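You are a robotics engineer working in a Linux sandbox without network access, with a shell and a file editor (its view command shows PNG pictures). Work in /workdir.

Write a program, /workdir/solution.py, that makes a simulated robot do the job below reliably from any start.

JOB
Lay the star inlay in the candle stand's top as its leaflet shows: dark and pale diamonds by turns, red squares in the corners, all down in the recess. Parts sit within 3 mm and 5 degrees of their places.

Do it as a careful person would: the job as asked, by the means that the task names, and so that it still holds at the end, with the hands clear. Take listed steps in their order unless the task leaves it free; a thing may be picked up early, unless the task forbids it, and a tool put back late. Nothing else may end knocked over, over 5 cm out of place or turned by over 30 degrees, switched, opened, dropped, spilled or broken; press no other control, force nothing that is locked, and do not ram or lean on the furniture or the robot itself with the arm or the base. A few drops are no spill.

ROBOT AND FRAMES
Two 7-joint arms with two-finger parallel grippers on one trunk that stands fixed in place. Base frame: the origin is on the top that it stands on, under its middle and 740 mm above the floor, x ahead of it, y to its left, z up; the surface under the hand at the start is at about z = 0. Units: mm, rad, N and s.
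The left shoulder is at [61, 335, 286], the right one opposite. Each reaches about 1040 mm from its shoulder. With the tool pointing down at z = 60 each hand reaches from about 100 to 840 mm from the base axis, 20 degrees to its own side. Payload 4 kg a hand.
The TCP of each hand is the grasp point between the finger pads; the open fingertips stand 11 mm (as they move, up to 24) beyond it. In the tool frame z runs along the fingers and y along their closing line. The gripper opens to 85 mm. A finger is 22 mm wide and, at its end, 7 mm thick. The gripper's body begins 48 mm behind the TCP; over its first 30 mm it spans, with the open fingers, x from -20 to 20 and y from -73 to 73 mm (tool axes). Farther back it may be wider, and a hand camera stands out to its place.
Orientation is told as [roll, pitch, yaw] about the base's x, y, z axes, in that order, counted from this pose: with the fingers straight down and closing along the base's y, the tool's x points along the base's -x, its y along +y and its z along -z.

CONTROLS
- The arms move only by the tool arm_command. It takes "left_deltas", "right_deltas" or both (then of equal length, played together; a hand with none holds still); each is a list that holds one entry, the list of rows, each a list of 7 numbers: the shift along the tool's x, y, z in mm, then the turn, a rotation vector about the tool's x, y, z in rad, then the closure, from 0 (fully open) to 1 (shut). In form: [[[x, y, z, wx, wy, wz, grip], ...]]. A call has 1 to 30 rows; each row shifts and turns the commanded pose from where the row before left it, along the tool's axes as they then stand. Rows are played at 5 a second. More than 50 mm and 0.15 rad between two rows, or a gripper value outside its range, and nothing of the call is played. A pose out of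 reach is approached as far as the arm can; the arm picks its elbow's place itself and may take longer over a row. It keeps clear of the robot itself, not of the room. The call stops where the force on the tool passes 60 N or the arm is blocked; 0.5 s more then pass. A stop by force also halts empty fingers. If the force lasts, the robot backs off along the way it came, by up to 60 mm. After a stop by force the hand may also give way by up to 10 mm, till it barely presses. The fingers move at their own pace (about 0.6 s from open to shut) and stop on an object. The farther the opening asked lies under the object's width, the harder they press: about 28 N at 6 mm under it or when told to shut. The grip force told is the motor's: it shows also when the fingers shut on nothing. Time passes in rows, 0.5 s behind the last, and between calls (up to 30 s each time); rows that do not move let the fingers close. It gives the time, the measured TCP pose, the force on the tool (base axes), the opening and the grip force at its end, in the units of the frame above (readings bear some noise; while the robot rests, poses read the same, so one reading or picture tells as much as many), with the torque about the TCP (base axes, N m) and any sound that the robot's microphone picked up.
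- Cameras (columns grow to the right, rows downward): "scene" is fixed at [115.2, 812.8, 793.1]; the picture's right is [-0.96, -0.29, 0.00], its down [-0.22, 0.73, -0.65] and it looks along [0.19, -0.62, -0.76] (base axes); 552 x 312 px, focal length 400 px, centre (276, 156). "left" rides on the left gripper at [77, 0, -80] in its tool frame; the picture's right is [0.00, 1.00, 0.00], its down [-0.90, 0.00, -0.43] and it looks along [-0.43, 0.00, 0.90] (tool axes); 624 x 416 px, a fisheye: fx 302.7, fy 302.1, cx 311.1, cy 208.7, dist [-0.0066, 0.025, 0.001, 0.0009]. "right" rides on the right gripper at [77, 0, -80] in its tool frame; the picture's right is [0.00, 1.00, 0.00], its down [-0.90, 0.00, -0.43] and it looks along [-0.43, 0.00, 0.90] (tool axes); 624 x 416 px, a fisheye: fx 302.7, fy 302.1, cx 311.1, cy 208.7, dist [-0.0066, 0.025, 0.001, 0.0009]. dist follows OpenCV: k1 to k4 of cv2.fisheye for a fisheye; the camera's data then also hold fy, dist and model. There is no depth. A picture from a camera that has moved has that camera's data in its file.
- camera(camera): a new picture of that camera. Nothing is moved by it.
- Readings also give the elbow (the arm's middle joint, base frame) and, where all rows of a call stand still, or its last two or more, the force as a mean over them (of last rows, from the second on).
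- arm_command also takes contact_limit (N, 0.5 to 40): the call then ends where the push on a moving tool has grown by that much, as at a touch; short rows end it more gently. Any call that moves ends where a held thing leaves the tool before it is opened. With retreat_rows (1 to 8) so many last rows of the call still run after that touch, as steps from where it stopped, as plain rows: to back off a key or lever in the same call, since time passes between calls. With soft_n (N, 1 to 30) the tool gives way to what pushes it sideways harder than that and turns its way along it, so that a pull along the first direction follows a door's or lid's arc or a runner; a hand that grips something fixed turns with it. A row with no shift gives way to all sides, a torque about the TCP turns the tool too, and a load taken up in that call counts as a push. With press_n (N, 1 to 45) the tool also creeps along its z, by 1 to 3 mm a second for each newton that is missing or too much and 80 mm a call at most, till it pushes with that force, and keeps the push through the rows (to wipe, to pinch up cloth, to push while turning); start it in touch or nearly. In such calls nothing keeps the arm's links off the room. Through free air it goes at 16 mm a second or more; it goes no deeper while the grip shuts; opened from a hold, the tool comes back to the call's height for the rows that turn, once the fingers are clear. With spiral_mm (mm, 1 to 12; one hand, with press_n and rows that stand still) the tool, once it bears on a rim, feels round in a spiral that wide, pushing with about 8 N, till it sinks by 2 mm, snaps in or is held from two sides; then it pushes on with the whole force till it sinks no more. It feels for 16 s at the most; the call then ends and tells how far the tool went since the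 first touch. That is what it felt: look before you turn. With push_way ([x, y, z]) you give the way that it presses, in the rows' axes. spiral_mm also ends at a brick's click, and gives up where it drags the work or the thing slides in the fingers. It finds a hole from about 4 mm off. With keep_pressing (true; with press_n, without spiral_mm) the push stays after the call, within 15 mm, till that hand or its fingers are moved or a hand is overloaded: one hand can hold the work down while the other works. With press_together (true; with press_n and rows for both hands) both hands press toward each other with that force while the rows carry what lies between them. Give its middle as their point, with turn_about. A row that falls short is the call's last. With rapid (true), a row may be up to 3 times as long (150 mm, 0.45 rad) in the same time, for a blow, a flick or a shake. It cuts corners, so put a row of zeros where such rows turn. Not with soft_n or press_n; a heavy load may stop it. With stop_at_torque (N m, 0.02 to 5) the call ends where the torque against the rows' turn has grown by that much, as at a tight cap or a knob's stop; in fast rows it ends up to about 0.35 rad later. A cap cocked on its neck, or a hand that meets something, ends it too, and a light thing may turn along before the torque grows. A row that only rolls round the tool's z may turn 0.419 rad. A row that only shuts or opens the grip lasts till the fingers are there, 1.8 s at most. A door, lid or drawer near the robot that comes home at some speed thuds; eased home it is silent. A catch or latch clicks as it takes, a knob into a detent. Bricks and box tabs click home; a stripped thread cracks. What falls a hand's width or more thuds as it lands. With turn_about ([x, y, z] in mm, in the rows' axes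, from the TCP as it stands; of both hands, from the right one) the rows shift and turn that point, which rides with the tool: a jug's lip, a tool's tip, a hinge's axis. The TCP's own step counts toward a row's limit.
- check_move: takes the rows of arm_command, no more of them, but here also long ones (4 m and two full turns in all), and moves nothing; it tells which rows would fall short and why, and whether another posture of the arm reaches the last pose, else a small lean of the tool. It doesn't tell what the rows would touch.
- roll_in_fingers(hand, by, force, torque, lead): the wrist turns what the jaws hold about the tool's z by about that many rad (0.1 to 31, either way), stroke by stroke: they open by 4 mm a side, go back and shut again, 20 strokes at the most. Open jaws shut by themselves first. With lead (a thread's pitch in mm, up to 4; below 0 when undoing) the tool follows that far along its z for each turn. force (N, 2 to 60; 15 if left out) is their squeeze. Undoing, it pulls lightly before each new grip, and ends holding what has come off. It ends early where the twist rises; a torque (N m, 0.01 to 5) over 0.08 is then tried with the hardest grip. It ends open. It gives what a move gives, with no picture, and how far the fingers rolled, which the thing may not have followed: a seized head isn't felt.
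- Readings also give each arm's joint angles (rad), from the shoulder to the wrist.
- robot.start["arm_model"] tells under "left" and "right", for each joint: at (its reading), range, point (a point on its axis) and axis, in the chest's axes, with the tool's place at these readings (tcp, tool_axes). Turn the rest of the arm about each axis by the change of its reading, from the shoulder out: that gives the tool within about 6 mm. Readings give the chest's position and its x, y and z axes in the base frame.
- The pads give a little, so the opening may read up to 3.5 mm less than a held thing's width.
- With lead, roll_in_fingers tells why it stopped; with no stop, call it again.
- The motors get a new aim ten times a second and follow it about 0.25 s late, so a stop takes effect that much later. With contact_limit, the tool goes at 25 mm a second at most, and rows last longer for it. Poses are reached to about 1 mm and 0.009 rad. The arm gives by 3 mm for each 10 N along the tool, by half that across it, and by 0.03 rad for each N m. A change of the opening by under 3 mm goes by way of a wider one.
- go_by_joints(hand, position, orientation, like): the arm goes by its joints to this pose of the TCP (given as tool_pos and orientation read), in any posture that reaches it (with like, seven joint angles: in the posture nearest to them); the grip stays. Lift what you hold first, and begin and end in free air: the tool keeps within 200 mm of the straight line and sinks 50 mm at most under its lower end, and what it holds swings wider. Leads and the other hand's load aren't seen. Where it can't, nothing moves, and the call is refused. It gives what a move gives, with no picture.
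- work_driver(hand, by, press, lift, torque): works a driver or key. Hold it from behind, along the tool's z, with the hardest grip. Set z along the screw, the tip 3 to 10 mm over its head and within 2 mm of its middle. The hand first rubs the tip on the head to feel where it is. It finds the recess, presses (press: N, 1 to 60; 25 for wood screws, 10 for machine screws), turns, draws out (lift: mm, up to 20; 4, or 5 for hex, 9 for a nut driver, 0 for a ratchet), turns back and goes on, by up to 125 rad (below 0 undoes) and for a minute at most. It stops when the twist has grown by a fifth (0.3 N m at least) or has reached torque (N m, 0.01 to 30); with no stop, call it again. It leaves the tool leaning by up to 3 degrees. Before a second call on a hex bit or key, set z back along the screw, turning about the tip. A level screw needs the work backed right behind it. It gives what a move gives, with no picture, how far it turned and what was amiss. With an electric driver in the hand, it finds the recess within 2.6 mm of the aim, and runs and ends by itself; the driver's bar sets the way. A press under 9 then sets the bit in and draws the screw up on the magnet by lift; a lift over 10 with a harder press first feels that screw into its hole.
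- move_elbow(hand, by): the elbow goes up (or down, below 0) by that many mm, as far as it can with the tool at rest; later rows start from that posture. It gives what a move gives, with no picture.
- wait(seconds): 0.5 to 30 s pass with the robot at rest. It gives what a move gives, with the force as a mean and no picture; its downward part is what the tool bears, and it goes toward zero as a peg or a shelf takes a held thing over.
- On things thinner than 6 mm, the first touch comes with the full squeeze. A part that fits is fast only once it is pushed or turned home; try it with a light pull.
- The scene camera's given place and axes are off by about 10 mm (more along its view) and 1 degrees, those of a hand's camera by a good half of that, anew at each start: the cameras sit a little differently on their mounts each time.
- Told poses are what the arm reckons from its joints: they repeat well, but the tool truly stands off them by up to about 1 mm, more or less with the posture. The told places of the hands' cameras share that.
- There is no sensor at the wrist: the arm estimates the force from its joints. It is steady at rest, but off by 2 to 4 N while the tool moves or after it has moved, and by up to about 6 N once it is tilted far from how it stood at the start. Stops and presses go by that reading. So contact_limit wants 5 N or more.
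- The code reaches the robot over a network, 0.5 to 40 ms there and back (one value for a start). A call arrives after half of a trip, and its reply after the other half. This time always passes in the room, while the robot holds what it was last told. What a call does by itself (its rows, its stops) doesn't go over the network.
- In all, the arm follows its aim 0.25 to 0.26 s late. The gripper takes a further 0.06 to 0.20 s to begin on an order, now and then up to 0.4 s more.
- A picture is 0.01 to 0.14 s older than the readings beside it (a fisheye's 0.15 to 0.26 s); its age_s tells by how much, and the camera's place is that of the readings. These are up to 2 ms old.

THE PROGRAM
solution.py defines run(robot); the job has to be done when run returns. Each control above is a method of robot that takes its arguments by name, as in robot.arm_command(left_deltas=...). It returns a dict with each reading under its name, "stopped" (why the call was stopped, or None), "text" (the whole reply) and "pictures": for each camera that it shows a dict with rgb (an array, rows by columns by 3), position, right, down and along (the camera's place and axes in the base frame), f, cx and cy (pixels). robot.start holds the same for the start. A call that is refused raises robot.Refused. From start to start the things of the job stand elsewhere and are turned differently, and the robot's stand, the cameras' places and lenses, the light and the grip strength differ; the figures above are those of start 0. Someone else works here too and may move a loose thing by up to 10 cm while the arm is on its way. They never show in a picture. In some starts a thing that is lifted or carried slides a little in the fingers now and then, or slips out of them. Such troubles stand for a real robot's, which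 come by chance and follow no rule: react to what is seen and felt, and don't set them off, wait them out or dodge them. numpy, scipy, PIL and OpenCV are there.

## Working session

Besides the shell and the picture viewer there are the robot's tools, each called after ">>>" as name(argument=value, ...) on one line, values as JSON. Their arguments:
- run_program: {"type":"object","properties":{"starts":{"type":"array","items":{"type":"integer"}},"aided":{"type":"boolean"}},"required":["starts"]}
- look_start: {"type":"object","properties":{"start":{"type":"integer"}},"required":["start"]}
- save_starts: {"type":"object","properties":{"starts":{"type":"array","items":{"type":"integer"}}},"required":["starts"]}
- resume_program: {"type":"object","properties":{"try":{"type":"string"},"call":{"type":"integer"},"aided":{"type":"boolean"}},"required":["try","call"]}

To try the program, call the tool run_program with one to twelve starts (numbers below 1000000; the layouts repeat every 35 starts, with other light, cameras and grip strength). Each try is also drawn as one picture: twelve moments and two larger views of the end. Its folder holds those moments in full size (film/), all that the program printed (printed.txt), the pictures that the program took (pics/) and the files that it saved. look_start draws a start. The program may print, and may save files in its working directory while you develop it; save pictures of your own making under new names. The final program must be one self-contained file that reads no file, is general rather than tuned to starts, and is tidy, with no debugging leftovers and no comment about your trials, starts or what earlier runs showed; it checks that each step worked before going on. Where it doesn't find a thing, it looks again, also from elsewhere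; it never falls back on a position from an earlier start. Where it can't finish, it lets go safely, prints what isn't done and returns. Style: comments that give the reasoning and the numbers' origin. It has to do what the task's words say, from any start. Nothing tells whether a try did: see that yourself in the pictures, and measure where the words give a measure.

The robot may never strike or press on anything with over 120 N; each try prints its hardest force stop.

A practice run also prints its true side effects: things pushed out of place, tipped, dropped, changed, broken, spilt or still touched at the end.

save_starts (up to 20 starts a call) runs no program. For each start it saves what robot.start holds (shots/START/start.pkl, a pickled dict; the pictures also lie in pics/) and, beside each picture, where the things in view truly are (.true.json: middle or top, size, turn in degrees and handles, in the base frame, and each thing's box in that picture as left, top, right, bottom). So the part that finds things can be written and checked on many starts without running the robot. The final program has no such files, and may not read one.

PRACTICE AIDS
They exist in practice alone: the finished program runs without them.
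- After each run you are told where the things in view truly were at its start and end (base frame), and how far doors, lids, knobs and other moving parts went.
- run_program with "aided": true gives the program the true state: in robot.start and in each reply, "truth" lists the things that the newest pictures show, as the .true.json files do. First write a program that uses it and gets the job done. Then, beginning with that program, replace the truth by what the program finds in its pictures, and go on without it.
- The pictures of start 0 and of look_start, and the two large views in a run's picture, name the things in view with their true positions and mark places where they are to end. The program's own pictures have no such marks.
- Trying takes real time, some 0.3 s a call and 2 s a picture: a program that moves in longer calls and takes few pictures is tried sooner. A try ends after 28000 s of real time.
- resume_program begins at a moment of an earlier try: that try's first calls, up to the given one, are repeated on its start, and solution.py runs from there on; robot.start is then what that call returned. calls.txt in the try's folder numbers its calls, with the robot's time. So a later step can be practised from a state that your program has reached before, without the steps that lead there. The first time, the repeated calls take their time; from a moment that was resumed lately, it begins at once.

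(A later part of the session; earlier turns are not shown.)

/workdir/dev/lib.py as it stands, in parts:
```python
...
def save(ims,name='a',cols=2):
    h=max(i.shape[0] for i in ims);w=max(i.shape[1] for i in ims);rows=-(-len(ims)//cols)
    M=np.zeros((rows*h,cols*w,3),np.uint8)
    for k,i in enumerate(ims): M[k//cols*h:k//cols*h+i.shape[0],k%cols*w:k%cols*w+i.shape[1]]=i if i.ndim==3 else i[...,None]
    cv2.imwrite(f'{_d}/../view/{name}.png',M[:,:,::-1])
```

```bash
cd /workdir; ls runs | tail; for s in 17 21; do head -60 runs/019_start$s/log.txt; done; tail -20 runs/019_start18/log.txt; cat runs/019_start18/printed.txt; tail -3 runs/019_start18/calls.txt; free -m; df -h /workdir | tail -1
```

```text
019_start10
019_start14
019_start17
019_start18
019_start21
019_start22
019_start3
019_start6
019_start7
019_start8
  16.8 look 0 tool (335.1 477.6 415.6 y-53.5 t25.2) w 85.3
  16.8   find_top True (286.7 549.6 18.8 y-0.3 t1.3)
  19.2 HOP off [ 0.2  -0.01  0.2   0.01  0.01 -0.   -0.  ]
  22.4 look 1 tool (206.3 551.2 373.4 y-1.5 t0.3) w 85.3
  22.4   find_top True (288.7 544.1 16.8 y-0.2 t0.6)
  29.1 look 2 tool (315.1 495.9 122.3 y-61.6 t25.2) w 85.3
  29.1   find_top True (286.3 547.2 17.4 y-0.3 t0.6)
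  37.4 look 3 tool (275.9 530.2 93.1 y-121.5 t0.3) w 85.3
  37.4   find_top True (288.8 547.0 16.1 y-0.1 t0.6)
  46.3 look 4 tool (236.7 562.9 121.7 y164.2 t25.3) w 85.3
  46.3   find_top True (295.6 546.6 17.8 y-0.3 t0.4)
  53.3 look 5 tool (297.2 566.3 94.2 y89.8 t0.2) w 85.3
  53.3   find_top False (295.6 546.6 17.8 y-0.3 t0.4)
  53.3 TROUBLE the top is no longer where it was (297.2 566.3 94.2 y89.8 t0.2)
  57.8 look 6 tool (238.3 578.4 224.9 y150.4 t25.0) w 85.3
  57.8   find_top True (296.0 544.5 17.9 y-0.3 t0.3)
  62.3 look 7 tool (297.5 564.7 93.9 y88.1 t0.3) w 85.3
  62.3   find_top False (296.0 544.5 17.9 y-0.3 t0.3)
  62.3 TROUBLE the top is no longer where it was (297.5 564.7 93.9 y88.1 t0.3)
  67.1 look 8 tool (247.4 589.8 225.6 y137.2 t25.3) w 85.3
  67.1   find_top True (295.5 543.2 18.2 y-0.3 t0.2)
  71.9 look 9 tool (296.9 563.4 94.2 y88.1 t0.3) w 85.3
  71.9   find_top False (295.5 543.2 18.2 y-0.3 t0.2)
  71.9 TROUBLE the top is no longer where it was (296.9 563.4 94.2 y88.1 t0.3)
  76.7 look 10 tool (249.0 591.5 225.3 y135.8 t25.2) w 85.3
  76.7   find_top True (295.9 543.2 17.9 y-0.3 t0.2)
  81.5 look 11 tool (297.7 563.2 93.6 y87.8 t0.3) w 85.3
  81.5   find_top False (295.9 543.2 17.9 y-0.3 t0.2)
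  81.5 TROUBLE the top is no longer where it was (297.7 563.2 93.6 y87.8 t0.3)
  86.3 look 12 tool (247.7 590.6 225.1 y136.5 t25.5) w 85.3
  86.3   find_top True (295.6 543.1 17.8 y-0.4 t0.2)
  91.1 look 13 tool (296.9 563.1 93.8 y87.9 t0.3) w 85.3
  91.1   find_top True (293.5 543.6 16.5 y-0.1 t0.3)
  96.5 look 14 tool (247.8 573.5 121.7 y147.8 t25.2) w 85.3
  96.5   find_top True (295.8 545.0 17.8 y-0.3 t0.4)
 104.9 look 15 tool (278.3 536.1 93.6 y-152.0 t0.2) w 85.3
 104.9   find_top False (295.8 545.0 17.8 y-0.3 t0.4)
 104.9 TROUBLE the top is no longer where it was (278.3 536.1 93.6 y-152.0 t0.2)
 113.5 look 16 tool (243.8 586.1 225.4 y142.3 t25.2) w 85.3
 113.5   find_top True (295.9 543.8 18.0 y-0.3 t0.2)
 118.2 look 17 tool (297.6 563.8 94.2 y88.0 t0.0) w 85.3
 118.2   find_top False (295.9 543.8 18.0 y-0.3 t0.2)
 118.2 TROUBLE the top is no longer where it was (297.6 563.8 94.2 y88.0 t0.0)
 123.2 look 18 tool (258.7 599.3 225.7 y124.6 t25.4) w 85.3
 123.2   find_top True (295.3 542.3 18.1 y-0.3 t0.3)
 128.4 look 19 tool (297.2 562.7 94.3 y87.7 t0.5) w 85.3
 128.4   find_top False (295.3 542.3 18.1 y-0.3 t0.3)
 128.4 TROUBLE the top is no longer where it was (297.2 562.7 94.3 y87.7 t0.5)
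 133.3 look 20 tool (252.1 589.9 225.6 y131.8 t25.3) w 85.3
 133.3   find_top True (295.8 543.1 18.0 y-0.3 t0.2)
 138.1 look 21 tool (297.4 563.3 94.2 y87.9 t0.1) w 85.3
 138.1   find_top True (288.3 544.4 24.4 y0.0 t0.6)
 143.6 look 22 tool (243.1 574.4 129.3 y147.9 t25.4) w 85.3
 143.6   find_top True (295.9 545.1 17.9 y-0.4 t0.4)
 151.8 look 23 tool (279.0 536.2 93.7 y-152.3 t0.2) w 85.3
 151.8   find_top False (295.9 545.1 17.9 y-0.4 t0.4)
 151.8 TROUBLE the top is no longer where it was (279.0 536.2 93.7 y-152.3 t0.2)
 159.7 look 24 tool (231.8 561.3 225.1 y166.2 t25.3) w 85.3
 159.7   find_top True (295.9 545.9 17.9 y-0.3 t0.4)
 164.3 look 25 tool (297.6 565.3 93.8 y88.1 t0.2) w 85.3
  18.6 look 0 tool (217.5 409.0 415.2 y-98.4 t25.1) w 85.2
  18.6   find_top True (243.0 504.7 38.3 y-5.3 t0.7)
  25.5 look 1 tool (164.3 508.4 394.4 y-1.9 t0.2) w 85.2
  25.5   find_top True (224.0 500.4 33.0 y-5.2 t0.5)
  31.8 look 2 tool (250.6 450.7 138.4 y-62.0 t25.0) w 85.2
  31.8   find_top True (237.2 503.4 35.5 y-5.5 t1.2)
  41.3 look 3 tool (234.1 497.3 155.1 y-121.7 t0.3) w 85.2
  41.3   find_top True (247.1 506.2 33.0 y-5.2 t0.3)
  52.0 look 4 tool (197.7 534.7 138.5 y149.6 t24.9) w 85.2
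  52.0   find_top False (247.1 506.2 33.0 y-5.2 t0.3)
  52.0 TROUBLE the top is no longer where it was (197.7 534.7 138.5 y149.6 t24.9)
  56.5 look 5 tool (185.4 537.6 225.4 y150.6 t25.3) w 85.2
  56.5   find_top True (243.9 490.2 38.0 y-5.3 t0.4)
  60.6 look 6 tool (220.2 537.4 98.5 y115.7 t25.3) w 85.2
  60.6   find_top False (243.9 490.2 38.0 y-5.3 t0.4)
  60.6 TROUBLE the top is no longer where it was (220.2 537.4 98.5 y115.7 t25.3)
  64.8 look 7 tool (193.6 535.3 225.8 y137.4 t25.1) w 85.2
  64.8   find_top True (241.9 489.1 37.8 y-5.3 t0.4)
  68.9 look 8 tool (230.8 539.9 98.1 y101.4 t25.4) w 85.2
  68.9   find_top False (241.9 489.1 37.8 y-5.3 t0.4)
  68.9 TROUBLE the top is no longer where it was (230.8 539.9 98.1 y101.4 t25.4)
  73.0 look 9 tool (189.7 536.8 225.5 y136.0 t25.2) w 85.2
  73.0   find_top True (241.7 489.0 37.7 y-5.3 t0.4)
  77.0 look 10 tool (230.2 540.0 98.3 y101.5 t25.2) w 85.2
  77.0   find_top False (241.7 489.0 37.7 y-5.3 t0.4)
  77.0 TROUBLE the top is no longer where it was (230.2 540.0 98.3 y101.5 t25.2)
  81.1 look 11 tool (189.4 535.8 225.6 y136.5 t25.3) w 85.2
  81.1   find_top True (241.7 489.0 37.8 y-5.3 t0.4)
  85.1 look 12 tool (229.6 540.4 98.0 y101.2 t25.2) w 85.2
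  85.1   find_top False (241.7 489.0 37.8 y-5.3 t0.4)
  85.1 TROUBLE the top is no longer where it was (229.6 540.4 98.0 y101.2 t25.2)
  89.3 look 13 tool (184.5 531.0 225.1 y142.3 t25.3) w 85.2
  89.3   find_top True (242.6 489.5 37.5 y-5.3 t0.4)
  93.3 look 14 tool (218.3 536.0 97.7 y115.7 t25.0) w 85.2
  93.3   find_top False (242.6 489.5 37.5 y-5.3 t0.4)
  93.3 TROUBLE the top is no longer where it was (218.3 536.0 97.7 y115.7 t25.0)
  96.7 look 15 tool (205.1 545.7 225.5 y124.9 t25.1) w 85.2
  96.7   find_top True (240.4 488.5 37.9 y-5.3 t0.4)
  99.9 look 16 tool (241.8 540.5 98.1 y86.9 t25.2) w 85.2
  99.9   find_top False (240.4 488.5 37.9 y-5.3 t0.4)
  99.9 TROUBLE the top is no longer where it was (241.8 540.5 98.1 y86.9 t25.2)
 104.0 look 17 tool (193.4 539.6 225.8 y131.9 t25.1) w 85.2
 104.0   find_top True (241.3 488.6 37.7 y-5.3 t0.3)
 107.9 look 18 tool (230.0 540.2 98.0 y101.5 t25.0) w 85.2
 107.9   find_top False (241.3 488.6 37.7 y-5.3 t0.3)
 107.9 TROUBLE the top is no longer where it was (230.0 540.2 98.0 y101.5 t25.0)
 111.2 look 19 tool (203.6 548.0 225.0 y121.4 t25.3) w 85.2
 111.2   find_top True (239.8 488.3 37.8 y-5.3 t0.4)
 114.5 look 20 tool (241.1 540.3 98.4 y87.4 t25.3) w 85.2
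 114.5   find_top False (239.8 488.3 37.8 y-5.3 t0.4)
 114.5 TROUBLE the top is no longer where it was (241.1 540.3 98.4 y87.4 t25.3)
 309.9 PUT_ASIDE
 309.9   via [[200.0, 403.0, 99.0], [440.0, 349.0, 77.0]]
 314.2 look 44 tool (439.4 349.8 77.2 y-90.2 t40.1) w 76.0
 322.5 look 45 tool (439.6 349.4 77.6 y-90.1 t40.1) w 85.2
 322.5 PLAN dark (440.3 399.6 12.9 y-0.2 t0.0) slot 6 cost 1.8 tilt 0 open 40 q [-0.19  0.53  0.    2.   -0.    0.62 -0.2 ]
 324.7   via [[426.0, 372.0, 162.0], [447.0, 402.0, 85.0]]
 333.7 look 46 tool (447.8 403.9 85.0 y-157.5 t0.0) w 40.8
 339.5 look 47 tool (446.3 401.9 29.0 y-157.0 t0.1) w 29.2
 339.5   hold True moved [-0.14  0.5  -0.01] sup 0.78 n29 at [-7.3   0.62 16.85] bias [ 1.09 -0.91 -0.12]
 339.5   picked 6 w 29.2 26.3
 347.3 look 48 tool (308.0 185.7 88.5 y-134.8 t0.4) w 29.2
 347.3   top True (340.3 193.5 24.0 y0.1 t0.1) sup 0.96 n72
 347.3   kept 0.75
 350.8 look 49 tool (311.3 184.7 50.0 y-134.7 t0.4) w 29.2
 350.8   top True (340.7 193.3 24.4 y0.0 t0.1) sup 0.90 n61
 350.8   kept 0.71
 355.3   settled True [-0.04  0.26  0.14] rot [4.29 1.68 2.66] F [0.7, 0.5, -0.5]
 358.7 look 50 tool (308.3 183.6 107.5 y-135.2 t0.1) w 35.2
 358.7   top True (340.4 193.6 23.9 y-0.0 t0.1) sup 0.96 n79
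 358.7   LAID 6 True exp [ 1.04 -0.03] -0.1 | [ 0.36 -0.04 -0.  ] [-0.   0.  -1.5] s0.79 n19
244 356.4 s arm_command
245 358.7 s arm_command
246 358.8 s camera
               total        used        free      shared  buff/cache   available
Mem:            3984         346        3671          13         179        3637
Swap:              0           0           0
/dev/vda        252G  2.4G   79G   3% /
```

```bash
cd /workdir && for s in 0 1 3 6 7 8 10 14 22; do echo "== $s"; ls -la runs/019_start$s | tail -n +4 | awk '{print $5,$6,$7,$8,$9}' | tr '\n' ';'; echo; tail -2 runs/019_start$s/log.txt 2>/dev/null; done; dmesg 2>/dev/null | tail -5; ps aux --sort=-rss | head -5
```

```text
== 0
20480 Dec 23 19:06 .link;12415 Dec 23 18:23 log.txt;4096 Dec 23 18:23 pics;100 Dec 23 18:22 printed.txt;118431 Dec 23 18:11 solution.py;
 383.8 PLAN dark (380.3 400.4 13.0 y149.7 t0.0) slot 5 cost 1.3 tilt 0 open 40 q [-0.21  0.44  0.    2.18  0.    0.52  0.35]
 393.4 look 54 tool (387.5 398.1 84.5 y172.2 t0.1) w 40.5
== 1
20480 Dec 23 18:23 .link;10932 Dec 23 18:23 log.txt;4096 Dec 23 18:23 pics;103 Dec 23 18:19 printed.txt;118431 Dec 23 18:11 solution.py;
 432.8   hold True moved [ 0.48  0.07 -0.08] sup 0.92 n33 at [ 7.   -0.18 17.07] bias [-0.81  0.93  0.12]
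 432.8   picked 7 w 29.2 35.1
== 3
20480 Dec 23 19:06 .link;11378 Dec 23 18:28 log.txt;4096 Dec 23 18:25 pics;104 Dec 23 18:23 printed.txt;118431 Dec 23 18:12 solution.py;
 407.0 look 51 tool (209.3 137.3 136.4 y52.3 t5.7) w 85.3
 418.9 look 52 tool (214.6 137.4 136.7 y103.1 t5.6) w 85.3
== 6
20480 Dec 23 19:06 .link;11036 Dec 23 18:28 log.txt;4096 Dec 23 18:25 pics;103 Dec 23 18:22 printed.txt;118431 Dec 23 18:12 solution.py;
 392.6 INSPECT
 406.8 look 52 tool (374.2 185.0 130.6 y46.1 t5.7) w 85.2
== 7
20480 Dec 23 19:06 .link;11696 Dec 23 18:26 log.txt;4096 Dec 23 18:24 pics;53 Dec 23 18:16 printed.txt;118431 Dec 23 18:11 solution.py;
 409.5   top True (225.3 501.5 24.6 y-2.3 t0.1) sup 0.89 n56
 409.5   kept 0.62
== 8
20480 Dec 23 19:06 .link;11565 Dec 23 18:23 log.txt;4096 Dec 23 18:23 pics;48 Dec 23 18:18 printed.txt;118431 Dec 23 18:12 solution.py;
 396.0 PLAN dark (166.9 343.2 12.7 y166.3 t0.0) slot 6 cost 5.8 tilt 34 open 40 q [-0.65  0.7  -0.71  2.23  0.38  1.    2.62]
 402.0 look 53 tool (212.8 350.4 86.4 y8.8 t33.8) w 40.1
== 10
20480 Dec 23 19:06 .link;13124 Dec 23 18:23 log.txt;4096 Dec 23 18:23 pics;104 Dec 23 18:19 printed.txt;118431 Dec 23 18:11 solution.py;
 424.3   via [[251.0, 380.0, 245.0], [217.0, 450.0, 82.0]]
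 437.6 look 57 tool (216.7 450.3 81.4 y-32.6 t52.0) w 52.1
== 14
20480 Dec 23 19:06 .link;12237 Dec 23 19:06 log.txt;4096 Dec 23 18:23 pics;73 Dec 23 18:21 printed.txt;118431 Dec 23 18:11 solution.py;
 407.0 look 52 tool (396.2 366.2 85.2 y-94.1 t28.1) w 43.2
 407.0 PLAN dark (400.1 388.0 12.3 y-64.8 t0.0) slot 5 cost 2.3 tilt 0 open 40 q [-0.19  0.45  0.    2.17 -0.    0.53 -2.21]
== 22
20480 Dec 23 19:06 .link;11718 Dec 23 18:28 log.txt;4096 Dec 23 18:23 pics;0 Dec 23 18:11 printed.txt;118431 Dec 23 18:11 solution.py;
 400.9   top True (343.3 200.8 24.0 y0.0 t0.1) sup 0.82 n72
 400.9   kept 1.00
USER       PID %CPU %MEM    VSZ   RSS TTY      STAT START   TIME COMMAND
root         1  0.3  0.3  66140 13740 ?        S<Ll 12:31   1:19 /process_api --firecracker-init --addr 0.0.0.0:2024 --max-ws-buffer-size 32768 --block-local-connections --log-vsock-port 5002 --control-vsock-port 5001 --listen-vsock-port 2024 --tcp-readiness-only --auth-required
agent     5541  0.0  0.1   7112  4212 ?        R    19:06   0:00 ps aux --sort=-rss
agent      443  0.0  0.0   6024  3544 ?        Ss   12:31   0:00 bash /dev/fd/3
```

```bash
cd /workdir && python3 dev/show.py runs/019_start21 4 6 && cp view/a.png view/b.png && python3 dev/show.py runs/019_start17 5 15 && python3 -c "
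from PIL import Image
a,b=Image.open('view/b.png'),Image.open('view/a.png');c=Image.new('RGB',(a.width,a.height+b.height));c.paste(a,(0,0));c.paste(b,(0,a.height));c.save('view/a.png')"
```

```text
(no output)
```

View /workdir/view/a.png

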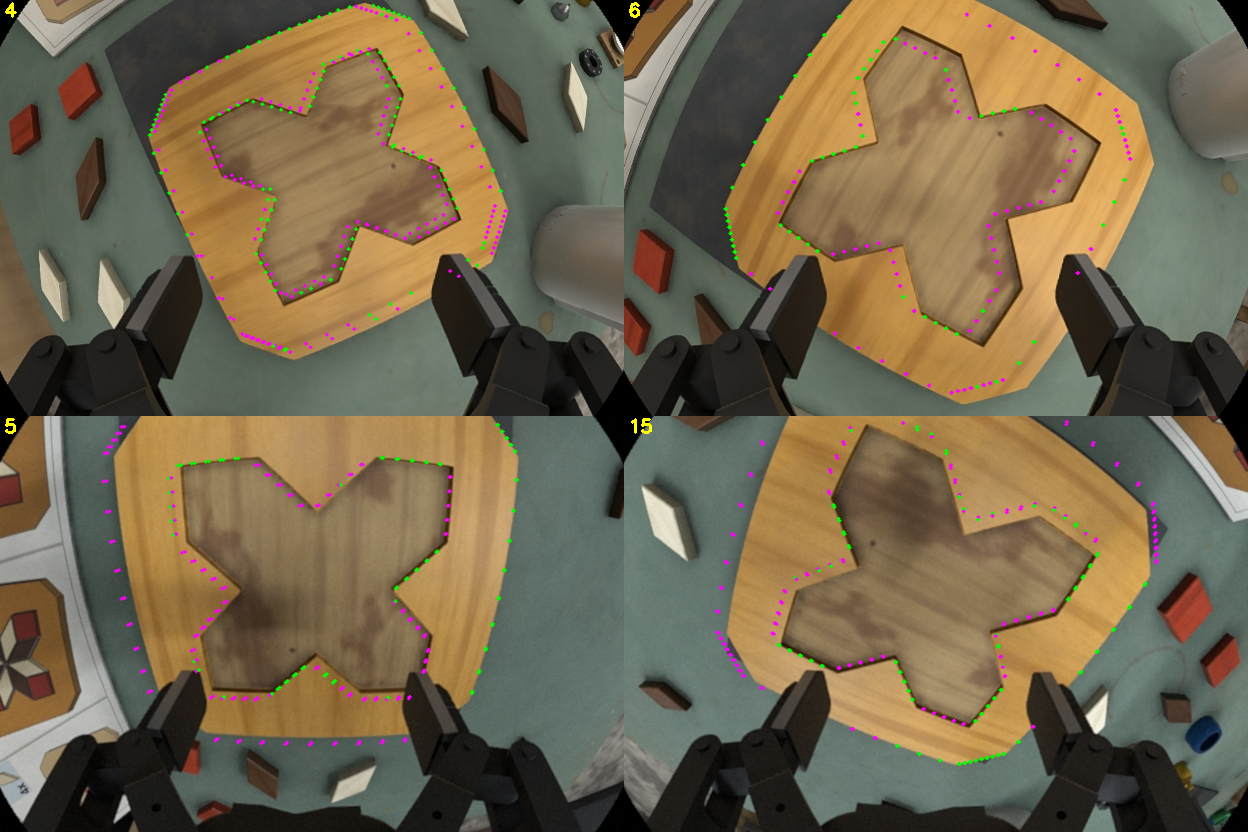

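```bash
cd /workdir && for s in 0 1 3 6 7 8 10 14 18 22; do echo "== $s"; grep -E "calib|TROUBLE|STOP|LAID|RECOVER|PUT_ASIDE|EXAMINE|FOUND|COAX|SLOT.*False|hold False|standing" runs/019_start$s/log.txt | cut -c1-190; done
```

```text
== 0
  55.3 calib [-4.06 -1.07 -6.16 -3.28 -0.82  1.56 -0.3   0.09 -0.86 -2.75] (340.6 194.0 23.6 y-0.1 t0.1) dis 0.51
  96.1   LAID 3 True exp [ 0.57 -0.57] 0.0 | [ 0.22 -0.56 -0.  ] [-0.   0.  -0.1] s1.00 n24
 125.7   LAID 0 True exp [ 0.57 -0.57] 0.0 | [ 0.3  -0.27 -0.  ] [-0.   0.  -0.2] s0.88 n21
 159.3   LAID 2 True exp [ 0.57 -0.57] -0.0 | [ 0.69 -0.51 -0.  ] [ 0.  -0.  -0.3] s0.88 n21
 186.3 STOP stopped in row 8 (left hand): the force on the tool changed by as much as was asked; the commanded pose now lies on the row's line, as far along as the tool got (296.4 243.9 51.9
 190.6 STOP stopped in row 7 (left hand): the force on the tool changed by as much as was asked; the commanded pose now lies on the row's line, as far along as the tool got (296.4 243.3 52.1
 191.3 TROUBLE the red square doesn't go in (296.8 243.2 71.9 y179.8 t9.8)
 191.3 RECOVER
 192.2 PUT_ASIDE
 224.3   FOUND missing [] 
 259.7   LAID 1 True exp [ 0.57 -0.57] 0.0 | [ 0.43 -0.62 -0.  ] [ 0.   0.  -0.3] s0.67 n16
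 295.5   LAID 7 True exp [ 0.99 -0.09] 0.0 | [ 0.56  0.19 -0.  ] [ 0.  -0.  -1.1] s0.79 n19
 324.3   LAID 4 True exp [1.28 0.04] 0.0 | [ 1.02 -0.19 -0.  ] [-0.   0.  -0.6] s0.83 n20
 349.4 STOP stopped in row 7 (left hand): the force on the tool changed by as much as was asked; the commanded pose now lies on the row's line, as far along as the tool got (333.5 220.1 53.2
 351.0 TROUBLE a dark diamond has slid in the fingers (333.9 220.3 73.1 y135.0 t0.6)
 351.0 RECOVER
 352.0 PUT_ASIDE
 383.8   FOUND missing [] 
== 1
  59.3 calib [ 4.86 -0.2  -8.14 -5.99  2.62  3.89  0.47 -1.64  0.05 -4.44] (255.5 204.9 24.0 y-11.4 t0.0) dis 0.25
 108.8   LAID 3 True exp [ 0.57 -0.57] 0.0 | [ 0.02 -0.45 -0.  ] [-0.   0.   0.2] s0.88 n21
 147.0   LAID 0 True exp [ 0.57 -0.57] 0.0 | [ 1.24  0.04 -0.  ] [-0.  -0.   0.2] s0.92 n22
 178.5   LAID 2 True exp [ 0.57 -0.57] -0.0 | [ 0.6  -0.75 -0.  ] [ 0.  -0.   0.1] s1.00 n18
 209.4 TROUBLE a red square is no longer where it was (493.4 469.6 84.4 y-156.3 t33.9)
 209.4 RECOVER
 227.2   FOUND missing [] 
 227.2 EXAMINE [539.92 491.31  12.88]
 252.3   standing red 0.65 (625.5 456.0 13.7 y-67.3 t118.7)
 252.3   FOUND missing [] r(621.5 453.5 13.9 y24.0 t3.6)
 291.9 TROUBLE the fingers missed a red square (618.3 464.3 36.1 y-65.9 t3.6)
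 291.9 RECOVER
 328.9   FOUND missing [] r(622.1 454.4 13.6 y24.0 t3.6)
 328.9 EXAMINE [621.5  453.47  13.92]
 356.1   FOUND missing [] 
 378.2 PUT_ASIDE
 420.9   LAID 1 True exp [ 0.57 -0.57] -0.0 | [ 0.53 -0.39 -0.  ] [0.  0.  0.4] s0.75 n18
== 3
  57.3 calib [ 1.01  3.13  5.75  0.26  0.71  3.56  1.84 -0.62 -0.82 -6.19] (212.7 143.7 23.9 y8.4 t0.1) dis 0.28
 100.8   LAID 3 True exp [ 0.57 -0.57] 0.0 | [ 0.38 -0.85 -0.  ] [-0.   0.  -0.1] s0.92 n22
 133.7   LAID 2 True exp [ 0.57 -0.57] -0.0 | [ 0.73 -0.48 -0.  ] [ 0.  -0.  -0.4] s1.00 n24
 167.6   LAID 0 True exp [ 0.57 -0.57] -0.0 | [ 0.5   0.24 -0.  ] [ 0.  -0.  -0.4] s0.89 n16
 198.5 TROUBLE the fingers missed a red square (482.0 409.1 29.3 y-116.9 t26.1)
 198.5 RECOVER
 219.4   FOUND missing [] 
 219.4 EXAMINE [485.76 419.35  12.95]
 250.6   FOUND missing [] 
 291.4   LAID 1 True exp [ 0.57 -0.57] -0.0 | [ 0.61 -0.65 -0.  ] [0.  0.  0.3] s1.00 n24
 320.6   LAID 7 True exp [1.28 0.04] 0.0 | [ 0.37 -0.11 -0.  ] [ 0.  -0.  -0.6] s0.88 n21
 351.9   LAID 6 True exp [1.28 0.04] 0.0 | [ 0.46 -0.6  -0.  ] [0.  0.  0.6] s1.00 n18
 397.2   LAID 4 False exp [1.28 0.04] 0.0 | [-0.29 -0.54  0.  ] [-0.   0.  -0.7] s1.00 n24
 397.2 TROUBLE a dark diamond may not sit in its place (260.5 182.4 109.1 y53.6 t25.7)
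 397.2 RECOVER
== 6
  54.4 calib [ 1.34  0.4  -3.53 -1.24 -0.48 -1.69  0.45 -0.87 -0.16 -2.52] (374.0 185.9 23.9 y3.2 t0.1) dis 0.15
  91.3   LAID 3 True exp [ 0.57 -0.57] -0.0 | [-0.53 -0.62 -0.  ] [-0.  -0.  -0.1] s0.88 n21
 103.6 TROUBLE the fingers missed a red square (456.1 -36.9 27.6 y-6.1 t0.1)
 103.6 RECOVER
 124.8   FOUND missing [] 
 124.8 EXAMINE [455.98 -37.    12.61]
 146.2   FOUND missing [] 
 181.1   LAID 0 True exp [ 0.57 -0.57] 0.0 | [-0.05 -0.44 -0.  ] [ 0.   0.  -0.4] s0.88 n21
 211.6   LAID 2 True exp [ 0.57 -0.57] -0.0 | [ 0.02 -0.59  0.  ] [-0.   0.   0.1] s1.00 n24
 264.0 STOP stopped in row 7 (left hand): the force on the tool changed by as much as was asked; the commanded pose now lies on the row's line, as far along as the tool got (321.7 233.1 49.1
 279.6   LAID 1 True exp [ 0.57 -0.57] -0.0 | [ 0.37  0.02 -0.  ] [-0.  -0.  -0.1] s0.92 n22
 311.3   LAID 4 True exp [ 0.9  -0.12] -0.0 | [ 1.06 -0.23 -0.  ] [-0.   0.  -0.4] s0.75 n18
 342.1   LAID 5 True exp [1.28 0.04] 0.0 | [ 1.91  0.12 -0.  ] [-0.   0.  -0.9] s0.92 n22
 378.4 TROUBLE a dark diamond has slid in the fingers (347.1 177.4 51.4 y48.0 t10.0)
 378.4 RECOVER
 379.4 PUT_ASIDE
== 7
  54.5 calib [ 0.86  1.35  4.75 -6.98 -3.85 -1.29  1.02  0.55 -1.1  -5.38] (224.2 501.7 24.0 y-2.2 t0.1) dis 0.27
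  95.7   LAID 0 True exp [ 0.57 -0.57] 0.0 | [ 0.05 -0.7  -0.  ] [0. 0. 0.] s0.88 n21
 134.4   LAID 3 True exp [ 0.57 -0.57] -0.0 | [ 0.54 -0.49  0.  ] [ 0.   0.  -0.2] s0.92 n22
 158.5 TROUBLE a red square has slid in the fingers (177.7 578.1 89.5 y87.7 t17.8)
 158.5 RECOVER
 159.5 PUT_ASIDE
 190.7   FOUND missing [] 
 223.5   LAID 1 True exp [ 0.57 -0.57] -0.0 | [ 0.76 -0.66 -0.  ] [-0.  -0.  -0.4] s0.92 n22
 265.1   LAID 2 True exp [ 0.57 -0.57] -0.0 | [ 0.56  0.04 -0.  ] [0.  0.  0.2] s1.00 n24
 299.2   LAID 4 True exp [ 1.1  -0.04] 0.0 | [ 0.43 -0.58 -0.  ] [ 0.  -0.  -1.1] s1.00 n24
 334.9   LAID 5 True exp [1.28 0.04] 0.0 | [1.24 0.28 0.  ] [ 0.  -0.  -0.6] s0.79 n19
 371.6   LAID 7 True exp [1.28 0.04] 0.0 | [ 1.67 -0.25 -0.  ] [-0.  -0.   1.1] s0.88 n21
== 8
  55.3 calib [-3.16  1.55 -0.46  5.76  1.25 10.93 -0.23 -0.24 -0.25 -5.86] (285.5 515.0 23.9 y-2.9 t0.1) dis 0.19
 112.7   LAID 0 True exp [ 0.57 -0.57] 0.0 | [ 0.61 -0.4   0.  ] [ 0. -0. -0.] s0.96 n23
 142.3   LAID 3 True exp [ 0.57 -0.57] -0.0 | [ 0.43 -0.17  0.  ] [-0.  -0.   0.2] s0.96 n23
 174.0   LAID 1 True exp [ 0.57 -0.57] -0.0 | [ 0.66 -0.71  0.  ] [0.  0.  0.1] s1.00 n24
 206.1 TROUBLE the fingers missed a red square (436.4 788.6 28.8 y54.7 t9.9)
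 206.1 RECOVER
 226.4   FOUND missing [] 
 226.4 EXAMINE [440.03 794.06  12.77]
 257.6   FOUND missing [] 
 287.6   LAID 2 True exp [ 0.57 -0.57] -0.0 | [ 0.08 -0.86 -0.  ] [0.  0.  0.2] s0.71 n17
 319.7   LAID 4 True exp [1.28 0.04] 0.0 | [ 0.59 -0.13 -0.  ] [ 0.  -0.  -0.4] s0.96 n23
 346.2   LAID 5 True exp [1.28 0.04] 0.0 | [1.35 0.17 0.  ] [-0.  -0.  -0.2] s0.92 n22
 370.4   LAID 7 True exp [1.2 0. ] 0.0 | [ 0.43 -0.73 -0.  ] [-0.   0.   0.3] s1.00 n24
== 10
  53.8 calib [-4.37 -4.33  3.81 -3.37 -0.59  8.89 -2.24  0.39 -0.61 -5.35] (242.9 209.3 24.0 y-4.3 t0.1) dis 0.25
  95.4   LAID 3 True exp [ 0.57 -0.57] 0.0 | [-0.03 -0.63 -0.  ] [-0.   0.  -0.4] s0.92 n22
 124.2   LAID 0 True exp [ 0.57 -0.57] -0.0 | [ 0.46 -0.27  0.  ] [-0.  -0.  -0.1] s1.00 n24
 147.9 TROUBLE the fingers missed a red square (507.1 -130.6 30.0 y-178.4 t17.9)
 147.9 RECOVER
 168.1   FOUND missing [] 
 168.1 EXAMINE [ 513.6  -131.39   13.29]
 193.5   FOUND missing [] 
 235.0   LAID 2 True exp [ 0.57 -0.57] -0.0 | [ 0.58 -0.53 -0.  ] [-0. -0.  0.] s0.89 n16
 280.1   LAID 1 True exp [ 0.57 -0.57] 0.0 | [ 0.64 -0.72 -0.  ] [-0.  -0.  -0.1] s1.00 n18
 308.0   LAID 7 False exp [ 0.62 -0.25] 0.0 | [-0.72 -1.22 -0.  ] [ 0.  -0.   0.8] s0.88 n21
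 308.0 TROUBLE a dark diamond may not sit in its place (257.6 167.2 109.9 y-49.1 t10.1)
 308.0 RECOVER
 327.8   FOUND missing [] 
 358.3   LAID 4 True exp [1.28 0.04] 0.0 | [ 1.07 -0.07 -0.  ] [-0.   0.  -1.1] s0.71 n17
 397.8   LAID 5 True exp [1.28 0.04] 0.0 | [ 0.51 -0.48 -0.  ] [-0.   0.  -0.5] s0.88 n21
== 14
  64.7 calib [-0.45 -2.61 -5.98 -0.3  -0.99 -3.13 -0.09 -0.67 -1.03 -3.24] (289.6 143.9 23.8 y0.0 t0.0) dis 0.27
 110.3   LAID 3 True exp [ 0.57 -0.57] 0.0 | [ 0.58  0.26 -0.  ] [ 0.  -0.   0.5] s0.88 n21
 151.5   LAID 0 True exp [ 0.57 -0.57] 0.0 | [ 0.46 -0.62 -0.  ] [ 0.  -0.  -0.1] s0.92 n22
 179.5   LAID 2 True exp [ 0.57 -0.57] -0.0 | [ 0.7  -0.35 -0.  ] [0.  0.  0.2] s0.96 n23
 212.4   LAID 1 True exp [ 0.57 -0.57] -0.0 | [ 0.24 -0.52 -0.  ] [-0.  -0.   0.4] s1.00 n18
 238.4   LAID 6 True exp [1.28 0.04] 0.0 | [ 0.73  0.13 -0.  ] [-0.   0.  -1.4] s0.88 n21
 266.6   LAID 7 True exp [1.28 0.04] 0.0 | [ 0.42 -0.1  -0.  ] [ 0.  -0.  -0.7] s0.83 n20
 302.9   LAID 4 True exp [1.28 0.04] 0.0 | [0.42 0.03 0.  ] [ 0.  -0.  -1.2] s0.92 n22
 325.6 STOP stopped in row 13 (left hand): the force on the tool changed by as much as was asked; the commanded pose now lies on the row's line, as far along as the tool got (174.4 412.8 21.
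 325.6 TROUBLE the fingers met something on their way to a dark diamond (174.4 412.8 21.3 y-41.2 t52.1)
 325.6 RECOVER
 347.3   FOUND missing [] 
 347.3 EXAMINE [168.79 416.67  12.91]
 373.8   FOUND missing [] 
 393.1 PUT_ASIDE
 403.7 STOP stopped in row 5 (left hand): the force on the tool changed by as much as was asked; the commanded pose now lies on the row's line, as far along as the tool got (399.2 384.4 50.5
== 18
  53.6 calib [-4.1   7.07 -1.45  0.99 -1.92 -8.07  1.7  -0.35 -0.63 -4.88] (340.6 194.7 23.9 y-0.2 t0.0) dis 0.29
  92.1   LAID 3 True exp [ 0.57 -0.57] 0.0 | [ 0.32 -0.26 -0.  ] [-0.  -0.   0.3] s1.00 n24
 121.9   LAID 0 True exp [ 0.57 -0.57] 0.0 | [-0.47 -0.09 -0.  ] [-0.  -0.  -0.1] s0.92 n22
 155.7   LAID 2 True exp [ 0.57 -0.57] -0.0 | [ 0.08  0.04 -0.  ] [ 0.   0.  -0.4] s0.92 n22
 194.1   LAID 1 True exp [ 0.57 -0.57] 0.0 | [ 0.63 -0.59  0.  ] [ 0.  -0.  -0.1] s0.94 n17
 223.3   LAID 4 True exp [ 0.56 -0.24] -0.1 | [ 0.48 -0.12 -0.  ] [-0.   0.  -0.8] s0.67 n16
 253.5   LAID 7 True exp [ 1.13 -0.03] 0.0 | [ 0.34 -0.21 -0.  ] [ 0.  -0.  -0.2] s0.88 n21
 280.6   LAID 5 True exp [1.28 0.04] 0.0 | [ 0.89 -0.2  -0.  ] [-0.   0.  -1.1] s0.88 n21
 309.9 PUT_ASIDE
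 358.7   LAID 6 True exp [ 1.04 -0.03] -0.1 | [ 0.36 -0.04 -0.  ] [-0.   0.  -1.5] s0.79 n19
== 22
  56.7 calib [-1.41  3.52  4.7  -1.7   7.02 -1.65  0.96 -2.51 -0.03 -2.73] (343.8 200.5 23.9 y-0.1 t0.1) dis 0.22
  95.2   LAID 3 True exp [ 0.57 -0.57] 0.0 | [-0.4  -0.71 -0.  ] [-0.   0.   0.3] s0.92 n22
 124.9   LAID 0 True exp [ 0.57 -0.57] -0.0 | [ 0.32 -0.48 -0.  ] [-0.  0. -0.] s0.83 n20
 156.5   LAID 2 True exp [ 0.57 -0.57] -0.0 | [ 0.64 -0.53 -0.  ] [ 0.   0.  -0.2] s0.92 n22
 209.2   LAID 1 True exp [ 0.57 -0.57] 0.0 | [ 0.48 -0.64 -0.  ] [ 0.  -0.  -0.2] s0.96 n23
 238.6   LAID 4 True exp [1.28 0.04] 0.0 | [ 0.64 -0.25 -0.  ] [-0.   0.  -0.3] s0.92 n22
 268.7   LAID 7 True exp [ 0.47 -0.33] 0.1 | [ 0.1  -0.43 -0.  ] [ 0.  -0.  -0.1] s0.79 n19
 299.3   LAID 6 True exp [1.28 0.04] 0.0 | [ 0.41 -0.42 -0.  ] [-0.   0.  -0.3] s0.79 n19
 333.9 PUT_ASIDE
 379.8   LAID 5 True exp [1.28 0.04] 0.0 | [ 1.41 -0.09 -0.  ] [-0.   0.  -0.6] s0.92 n22
```

```bash
cd /workdir && awk '$1>159 && $1<262' runs/019_start0/log.txt | cut -c1-260; awk '$1>324 && $1<353' runs/019_start0/log.txt | cut -c1-300; echo; awk '$1>211 && $1<280' runs/019_start6/log.txt | cut -c1-300;  awk '$1>342 && $1<380' runs/019_start6/log.txt | cut -c1-300
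```

```text
 159.3 look 20 tool (288.8 141.6 105.9 y89.9 t0.2) w 47.6
 159.3   top True (340.9 193.4 23.6 y-0.1 t0.2) sup 1.00 n94
 159.3   LAID 2 True exp [ 0.57 -0.57] -0.0 | [ 0.69 -0.51 -0.  ] [ 0.  -0.  -0.3] s0.88 n21
 159.3 PLAN red (468.0 24.7 12.8 y14.2 t0.0) slot 1 cost 2.0 tilt -10 open 52 q [ 0.75  0.65 -0.    1.74  0.24  0.67  1.96]
 166.3 look 21 tool (454.8 21.9 84.9 y14.2 t9.8) w 52.4
 166.3   loose d(87,438,13) p(246,-63,13) d(174,85,13) p(195,386,13) d(325,421,12) p(309,509,13) p(325,26,13) r(468,26,13) d(367,-89,12)
 172.2 look 22 tool (464.7 24.5 29.8 y13.8 t10.1) w 41.2
 172.2   hold True moved [-1.33 -0.18  0.22] sup 0.94 n29 at [-2.1  -0.04 17.83] bias [-0.    0.18 -0.36]
 172.2   picked 1 w 41.2 25.2
 183.1 look 23 tool (302.1 244.1 88.7 y-180.0 t10.4) w 41.2
 183.1   top True (340.9 194.2 23.6 y-0.1 t0.2) sup 0.95 n78
 183.1   kept 0.79
 186.3 STOP stopped in row 8 (left hand): the force on the tool changed by as much as was asked; the commanded pose now lies on the row's line, as far along as the tool got (296.4 243.9 51.9 y-179.9 t9.8) [1.0, 0.1, 0.3]
 187.9 look 24 tool (296.8 243.5 72.1 y179.9 t9.8) w 41.2
 187.9   top True (340.9 193.9 23.8 y-0.1 t0.2) sup 0.97 n63
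 187.9   kept 0.92
 190.6 STOP stopped in row 7 (left hand): the force on the tool changed by as much as was asked; the commanded pose now lies on the row's line, as far along as the tool got (296.4 243.3 52.1 y179.9 t9.8) [0.1, -0.6, -0.5]
 191.3 TROUBLE the red square doesn't go in (296.8 243.2 71.9 y179.8 t9.8)
 191.3 RECOVER
 192.2 PUT_ASIDE
 193.4   via [[404.0, 417.0, 85.0], [475.0, 440.0, 86.0]]
 197.9 look 25 tool (474.7 439.2 86.1 y180.0 t10.3) w 41.2
 205.3 look 26 tool (474.6 439.7 85.6 y180.0 t10.0) w 55.7
 205.3 INSPECT
 206.8   via [[433.0, 394.0, 111.0], [344.0, 190.0, 129.0]]
 214.2 look 27 tool (343.8 189.2 129.0 y-123.4 t5.8) w 85.1
 218.3 look 28 tool (339.0 188.3 129.6 y179.1 t5.8) w 85.1
 224.3 look 29 tool (335.9 196.3 129.0 y76.6 t5.9) w 85.1
 224.3   top True (341.2 194.2 23.5 y-0.1 t0.1) sup 0.96 n122
 224.3   top True (341.2 194.0 23.7 y-0.1 t0.2) sup 0.95 n111
 224.3   top True (340.5 193.5 23.5 y-0.1 t0.1) sup 1.00 n112
 224.3   SLOT 0 True True col 1.0 | [ 0.54 -0.53 -0.  ] [-0.  -0.   0.1] s1.00 n66 | [ 0.49 -0.52 -0.17] [-0.4 -0.2  0.1] s1.00 n60
 224.3   SLOT 2 True True col 1.0 | [ 0.61 -0.73  0.  ] [ 0.  0. -0.] s0.98 n53 | [ 0.53 -0.68  0.38] [ 1.4  0.6 -0.1] s1.00 n54
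 224.3   SLOT 3 True True col 1.0 | [ 0.16 -0.73  0.  ] [ 0.  -0.   0.1] s0.96 n53 | [ 0.14 -0.98  0.03] [ 1.4 -0.6  0.4] s0.97 n58
 224.3   FOUND missing [] 
 224.3 SEEK
 224.3 PLAN red (460.2 439.1 12.1 y-179.7 t0.1) slot 1 cost 1.4 tilt -10 open 52 q [-0.23  0.67  0.    1.7   0.05  0.94  0.2 ]
 229.5   via [[372.0, 423.0, 112.0], [474.0, 439.0, 84.0]]
 236.1 look 30 tool (473.7 437.8 84.5 y-179.9 t10.1) w 52.4
 241.9 look 31 tool (464.3 438.9 27.6 y-179.9 t10.1) w 41.2
 241.9   hold True moved [-0.7   0.68  0.11] sup 0.68 n21 at [-2.19  0.02 16.99] bias [-0.17  1.4  -0.42]
 241.9   picked 1 w 41.2 25.5
 244.3   via [[413.0, 350.0, 88.0], [301.0, 245.0, 88.0]]
 248.3 look 32 tool (301.2 244.1 88.1 y179.6 t10.1) w 41.2
 248.3   top True (341.1 193.7 23.7 y-0.1 t0.2) sup 0.94 n78
 248.3   kept 0.83
 251.8 look 33 tool (296.6 243.2 50.6 y179.9 t9.8) w 41.2
 251.8   top True (341.1 194.0 23.8 y-0.1 t0.2) sup 0.98 n55
 251.8   kept 0.92
 256.2   settled True [0.34 0.18 0.06] rot [ 5.02 -1.41 -0.63] F [-2.0, -3.8, 1.8]
 259.7 look 34 tool (302.4 247.4 105.5 y-180.0 t10.0) w 47.1
 259.7   top True (341.2 194.3 23.5 y-0.1 t0.2) sup 0.98 n89
 259.7   LAID 1 True exp [ 0.57 -0.57] 0.0 | [ 0.43 -0.62 -0.  ] [ 0.   0.  -0.3] s0.67 n16
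 259.7 PLAN dark (367.0 -88.9 12.2 y89.0 t0.0) slot 7 cost 0.8 tilt 0 open 40 q [ 0.93  0.72  0.    1.58 -0.    0.84  0.26]
 324.3 look 44 tool (372.4 204.4 107.5 y44.9 t0.3) w 35.2
 324.3   top True (340.7 193.9 23.6 y-0.1 t0.0) sup 1.00 n94
 324.3   LAID 4 True exp [1.28 0.04] 0.0 | [ 1.02 -0.19 -0.  ] [-0.   0.  -0.6] s0.83 n20
 324.3 PLAN dark (173.7 85.2 12.7 y97.2 t0.0) slot 5 cost 2.1 tilt 0 open 40 q [ 1.13  0.36  0.    2.36  0.    0.43 -0.08]
 333.8 look 45 tool (176.8 78.5 84.9 y119.8 t0.4) w 40.0
 333.8   loose d(87,438,13) p(195,386,13) p(245,-62,13) p(309,509,13) d(173,83,12) p(325,26,13)
 339.7 look 46 tool (176.6 76.5 28.5 y119.8 t0.3) w 29.2
 339.7   hold True moved [-0.21 -0.09 -0.  ] sup 0.74 n25 at [-8.27 -0.1  16.52] bias [ 0.21  0.89 -0.23]
 339.7   picked 5 w 29.2 25.1
 346.3 look 47 tool (332.1 223.3 88.4 y135.0 t0.4) w 29.2
 346.3   top True (341.2 193.3 23.9 y-0.1 t0.1) sup 0.91 n87
 346.3   kept 0.79
 349.4 STOP stopped in row 7 (left hand): the force on the tool changed by as much as was asked; the commanded pose now lies on the row's line, as far along as the tool got (333.5 220.1 53.2 y134.9 t0.6) [-0.8, 1.4, 2.9]
 351.0 look 48 tool (333.9 220.3 73.1 y135.0 t0.6) w 29.2
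 351.0   top True (340.9 193.9 24.0 y-0.1 t0.0) sup 1.00 n70
 351.0   kept 0.17
 351.0 TROUBLE a dark diamond has slid in the fingers (333.9 220.3 73.1 y135.0 t0.6)
 351.0 RECOVER
 352.0 PUT_ASIDE

 211.6 look 27 tool (326.2 132.7 106.3 y3.3 t0.4) w 47.3
 211.6   top True (374.2 186.0 24.1 y3.2 t0.0) sup 1.00 n89
 211.6   LAID 2 True exp [ 0.57 -0.57] -0.0 | [ 0.02 -0.59  0.  ] [-0.   0.   0.1] s1.00 n24
 211.6 PLAN red (584.3 467.4 13.0 y10.5 t0.0) slot 1 cost 2.8 tilt 0 open 52 q [-0.26  0.77 -0.    1.46  0.    0.91  0.08]
 213.6   via [[244.0, 239.0, 131.0], [322.0, 317.0, 304.0], [584.0, 467.0, 83.0]]
 244.4 look 28 tool (583.8 466.7 83.2 y-169.4 t0.2) w 52.4
 244.4   loose d(148,426,13) d(69,123,13) p(257,-47,13) d(341,394,13) p(243,373,13) p(393,488,13) d(462,-113,13) p(369,16,13) r(583,466,11)
 250.4 look 29 tool (582.2 465.9 26.7 y-169.4 t0.1) w 41.7
 250.4   hold True moved [ 0.46 -0.76 -0.  ] sup 0.69 n22 at [ 0.89 -0.28 15.19] bias [-0.94  0.28  0.04]
 250.4   picked 1 w 41.7 27.2
 252.8   via [[379.0, 410.0, 111.0], [320.0, 235.0, 87.0]]
 260.8 look 30 tool (319.4 235.3 86.9 y93.3 t0.1) w 41.7
 260.8   top True (373.8 185.8 24.0 y3.2 t0.2) sup 0.94 n68
 260.8   kept 1.00
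 264.0 STOP stopped in row 7 (left hand): the force on the tool changed by as much as was asked; the commanded pose now lies on the row's line, as far along as the tool got (321.7 233.1 49.1 y93.2 t0.0) [1.0, 0.3, 1.4]
 265.8 look 31 tool (321.6 232.9 69.4 y93.3 t0.1) w 41.7
 265.8   top True (373.7 186.0 24.0 y3.2 t0.2) sup 1.00 n61
 265.8   kept 1.00
 269.0 look 32 tool (321.5 233.2 48.5 y93.3 t0.1) w 41.7
 269.0   top True (373.8 185.9 24.1 y3.2 t0.2) sup 1.00 n50
 269.0   kept 1.00
 276.5   settled True [0.1  0.45 0.46] rot [ 3.58 -2.44  0.39] F [2.1, 0.4, 1.5]
 279.6 look 33 tool (318.0 236.1 105.5 y93.1 t0.2) w 47.3
 279.6   top True (373.7 185.8 24.0 y3.2 t0.1) sup 0.99 n85
 279.6   LAID 1 True exp [ 0.57 -0.57] -0.0 | [ 0.37  0.02 -0.  ] [-0.  -0.  -0.1] s0.92 n22
 279.6 PLAN dark (461.6 -112.7 12.6 y144.2 t0.0) slot 4 cost 1.1 tilt 0 open 40 q [0.84 0.87 0.   1.24 0.   1.03 2.53]
 342.1 look 43 tool (361.5 217.3 106.6 y138.4 t0.4) w 35.2
 342.1   top True (373.8 185.8 23.8 y3.3 t0.0) sup 0.95 n94
 342.1   LAID 5 True exp [1.28 0.04] 0.0 | [ 1.91  0.12 -0.  ] [-0.   0.  -0.9] s0.92 n22
 342.1 PLAN dark (69.0 122.9 12.9 y84.1 t0.0) slot 6 cost 5.7 tilt 10 open 40 q [ 1.07  0.43 -0.5   2.34  0.27  0.61  2.64]
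 351.3 look 44 tool (82.0 93.7 114.2 y-63.2 t11.8) w 35.2
 351.3   loose d(148,426,13) p(257,-47,13) p(369,16,13) p(243,373,13) p(394,487,13) d(70,124,13)
 351.3 PLAN dark (69.5 124.0 12.7 y85.8 t0.0) slot 6 cost 4.8 tilt 10 open 40 q [ 1.06  0.42 -0.5   2.34  0.27  0.61  2.62]
 355.1 look 45 tool (73.1 92.6 114.3 y-79.8 t11.6) w 35.2
 355.1 PLAN dark (69.4 124.1 12.5 y86.0 t0.0) slot 6 cost 4.9 tilt 10 open 40 q [ 1.06  0.43 -0.5   2.34  0.27  0.61  2.62]
 360.0 look 46 tool (76.1 103.1 85.3 y-71.5 t10.2) w 40.0
 366.4 look 47 tool (73.7 112.7 30.3 y-71.6 t10.0) w 29.2
 366.4   hold True moved [-1.38  0.05 -0.24] sup 0.74 n26 at [ 7.   -0.43 19.53] bias [-0.74 -0.24 -0.03]
 366.4   picked 6 w 29.2 27.7
 368.7   via [[87.0, 103.0, 111.0], [349.0, 182.0, 90.0]]
 374.8 look 48 tool (349.1 182.1 89.7 y47.9 t10.1) w 29.2
 374.8   top True (373.9 185.9 24.2 y3.3 t0.2) sup 1.00 n83
 374.8   kept 0.75
 378.4 look 49 tool (347.1 177.4 51.4 y48.0 t10.0) w 29.2
 378.4   top True (374.0 186.1 24.1 y3.3 t0.2) sup 0.99 n68
 378.4   kept 0.21
 378.4 TROUBLE a dark diamond has slid in the fingers (347.1 177.4 51.4 y48.0 t10.0)
 378.4 RECOVER
 379.4 PUT_ASIDE
```

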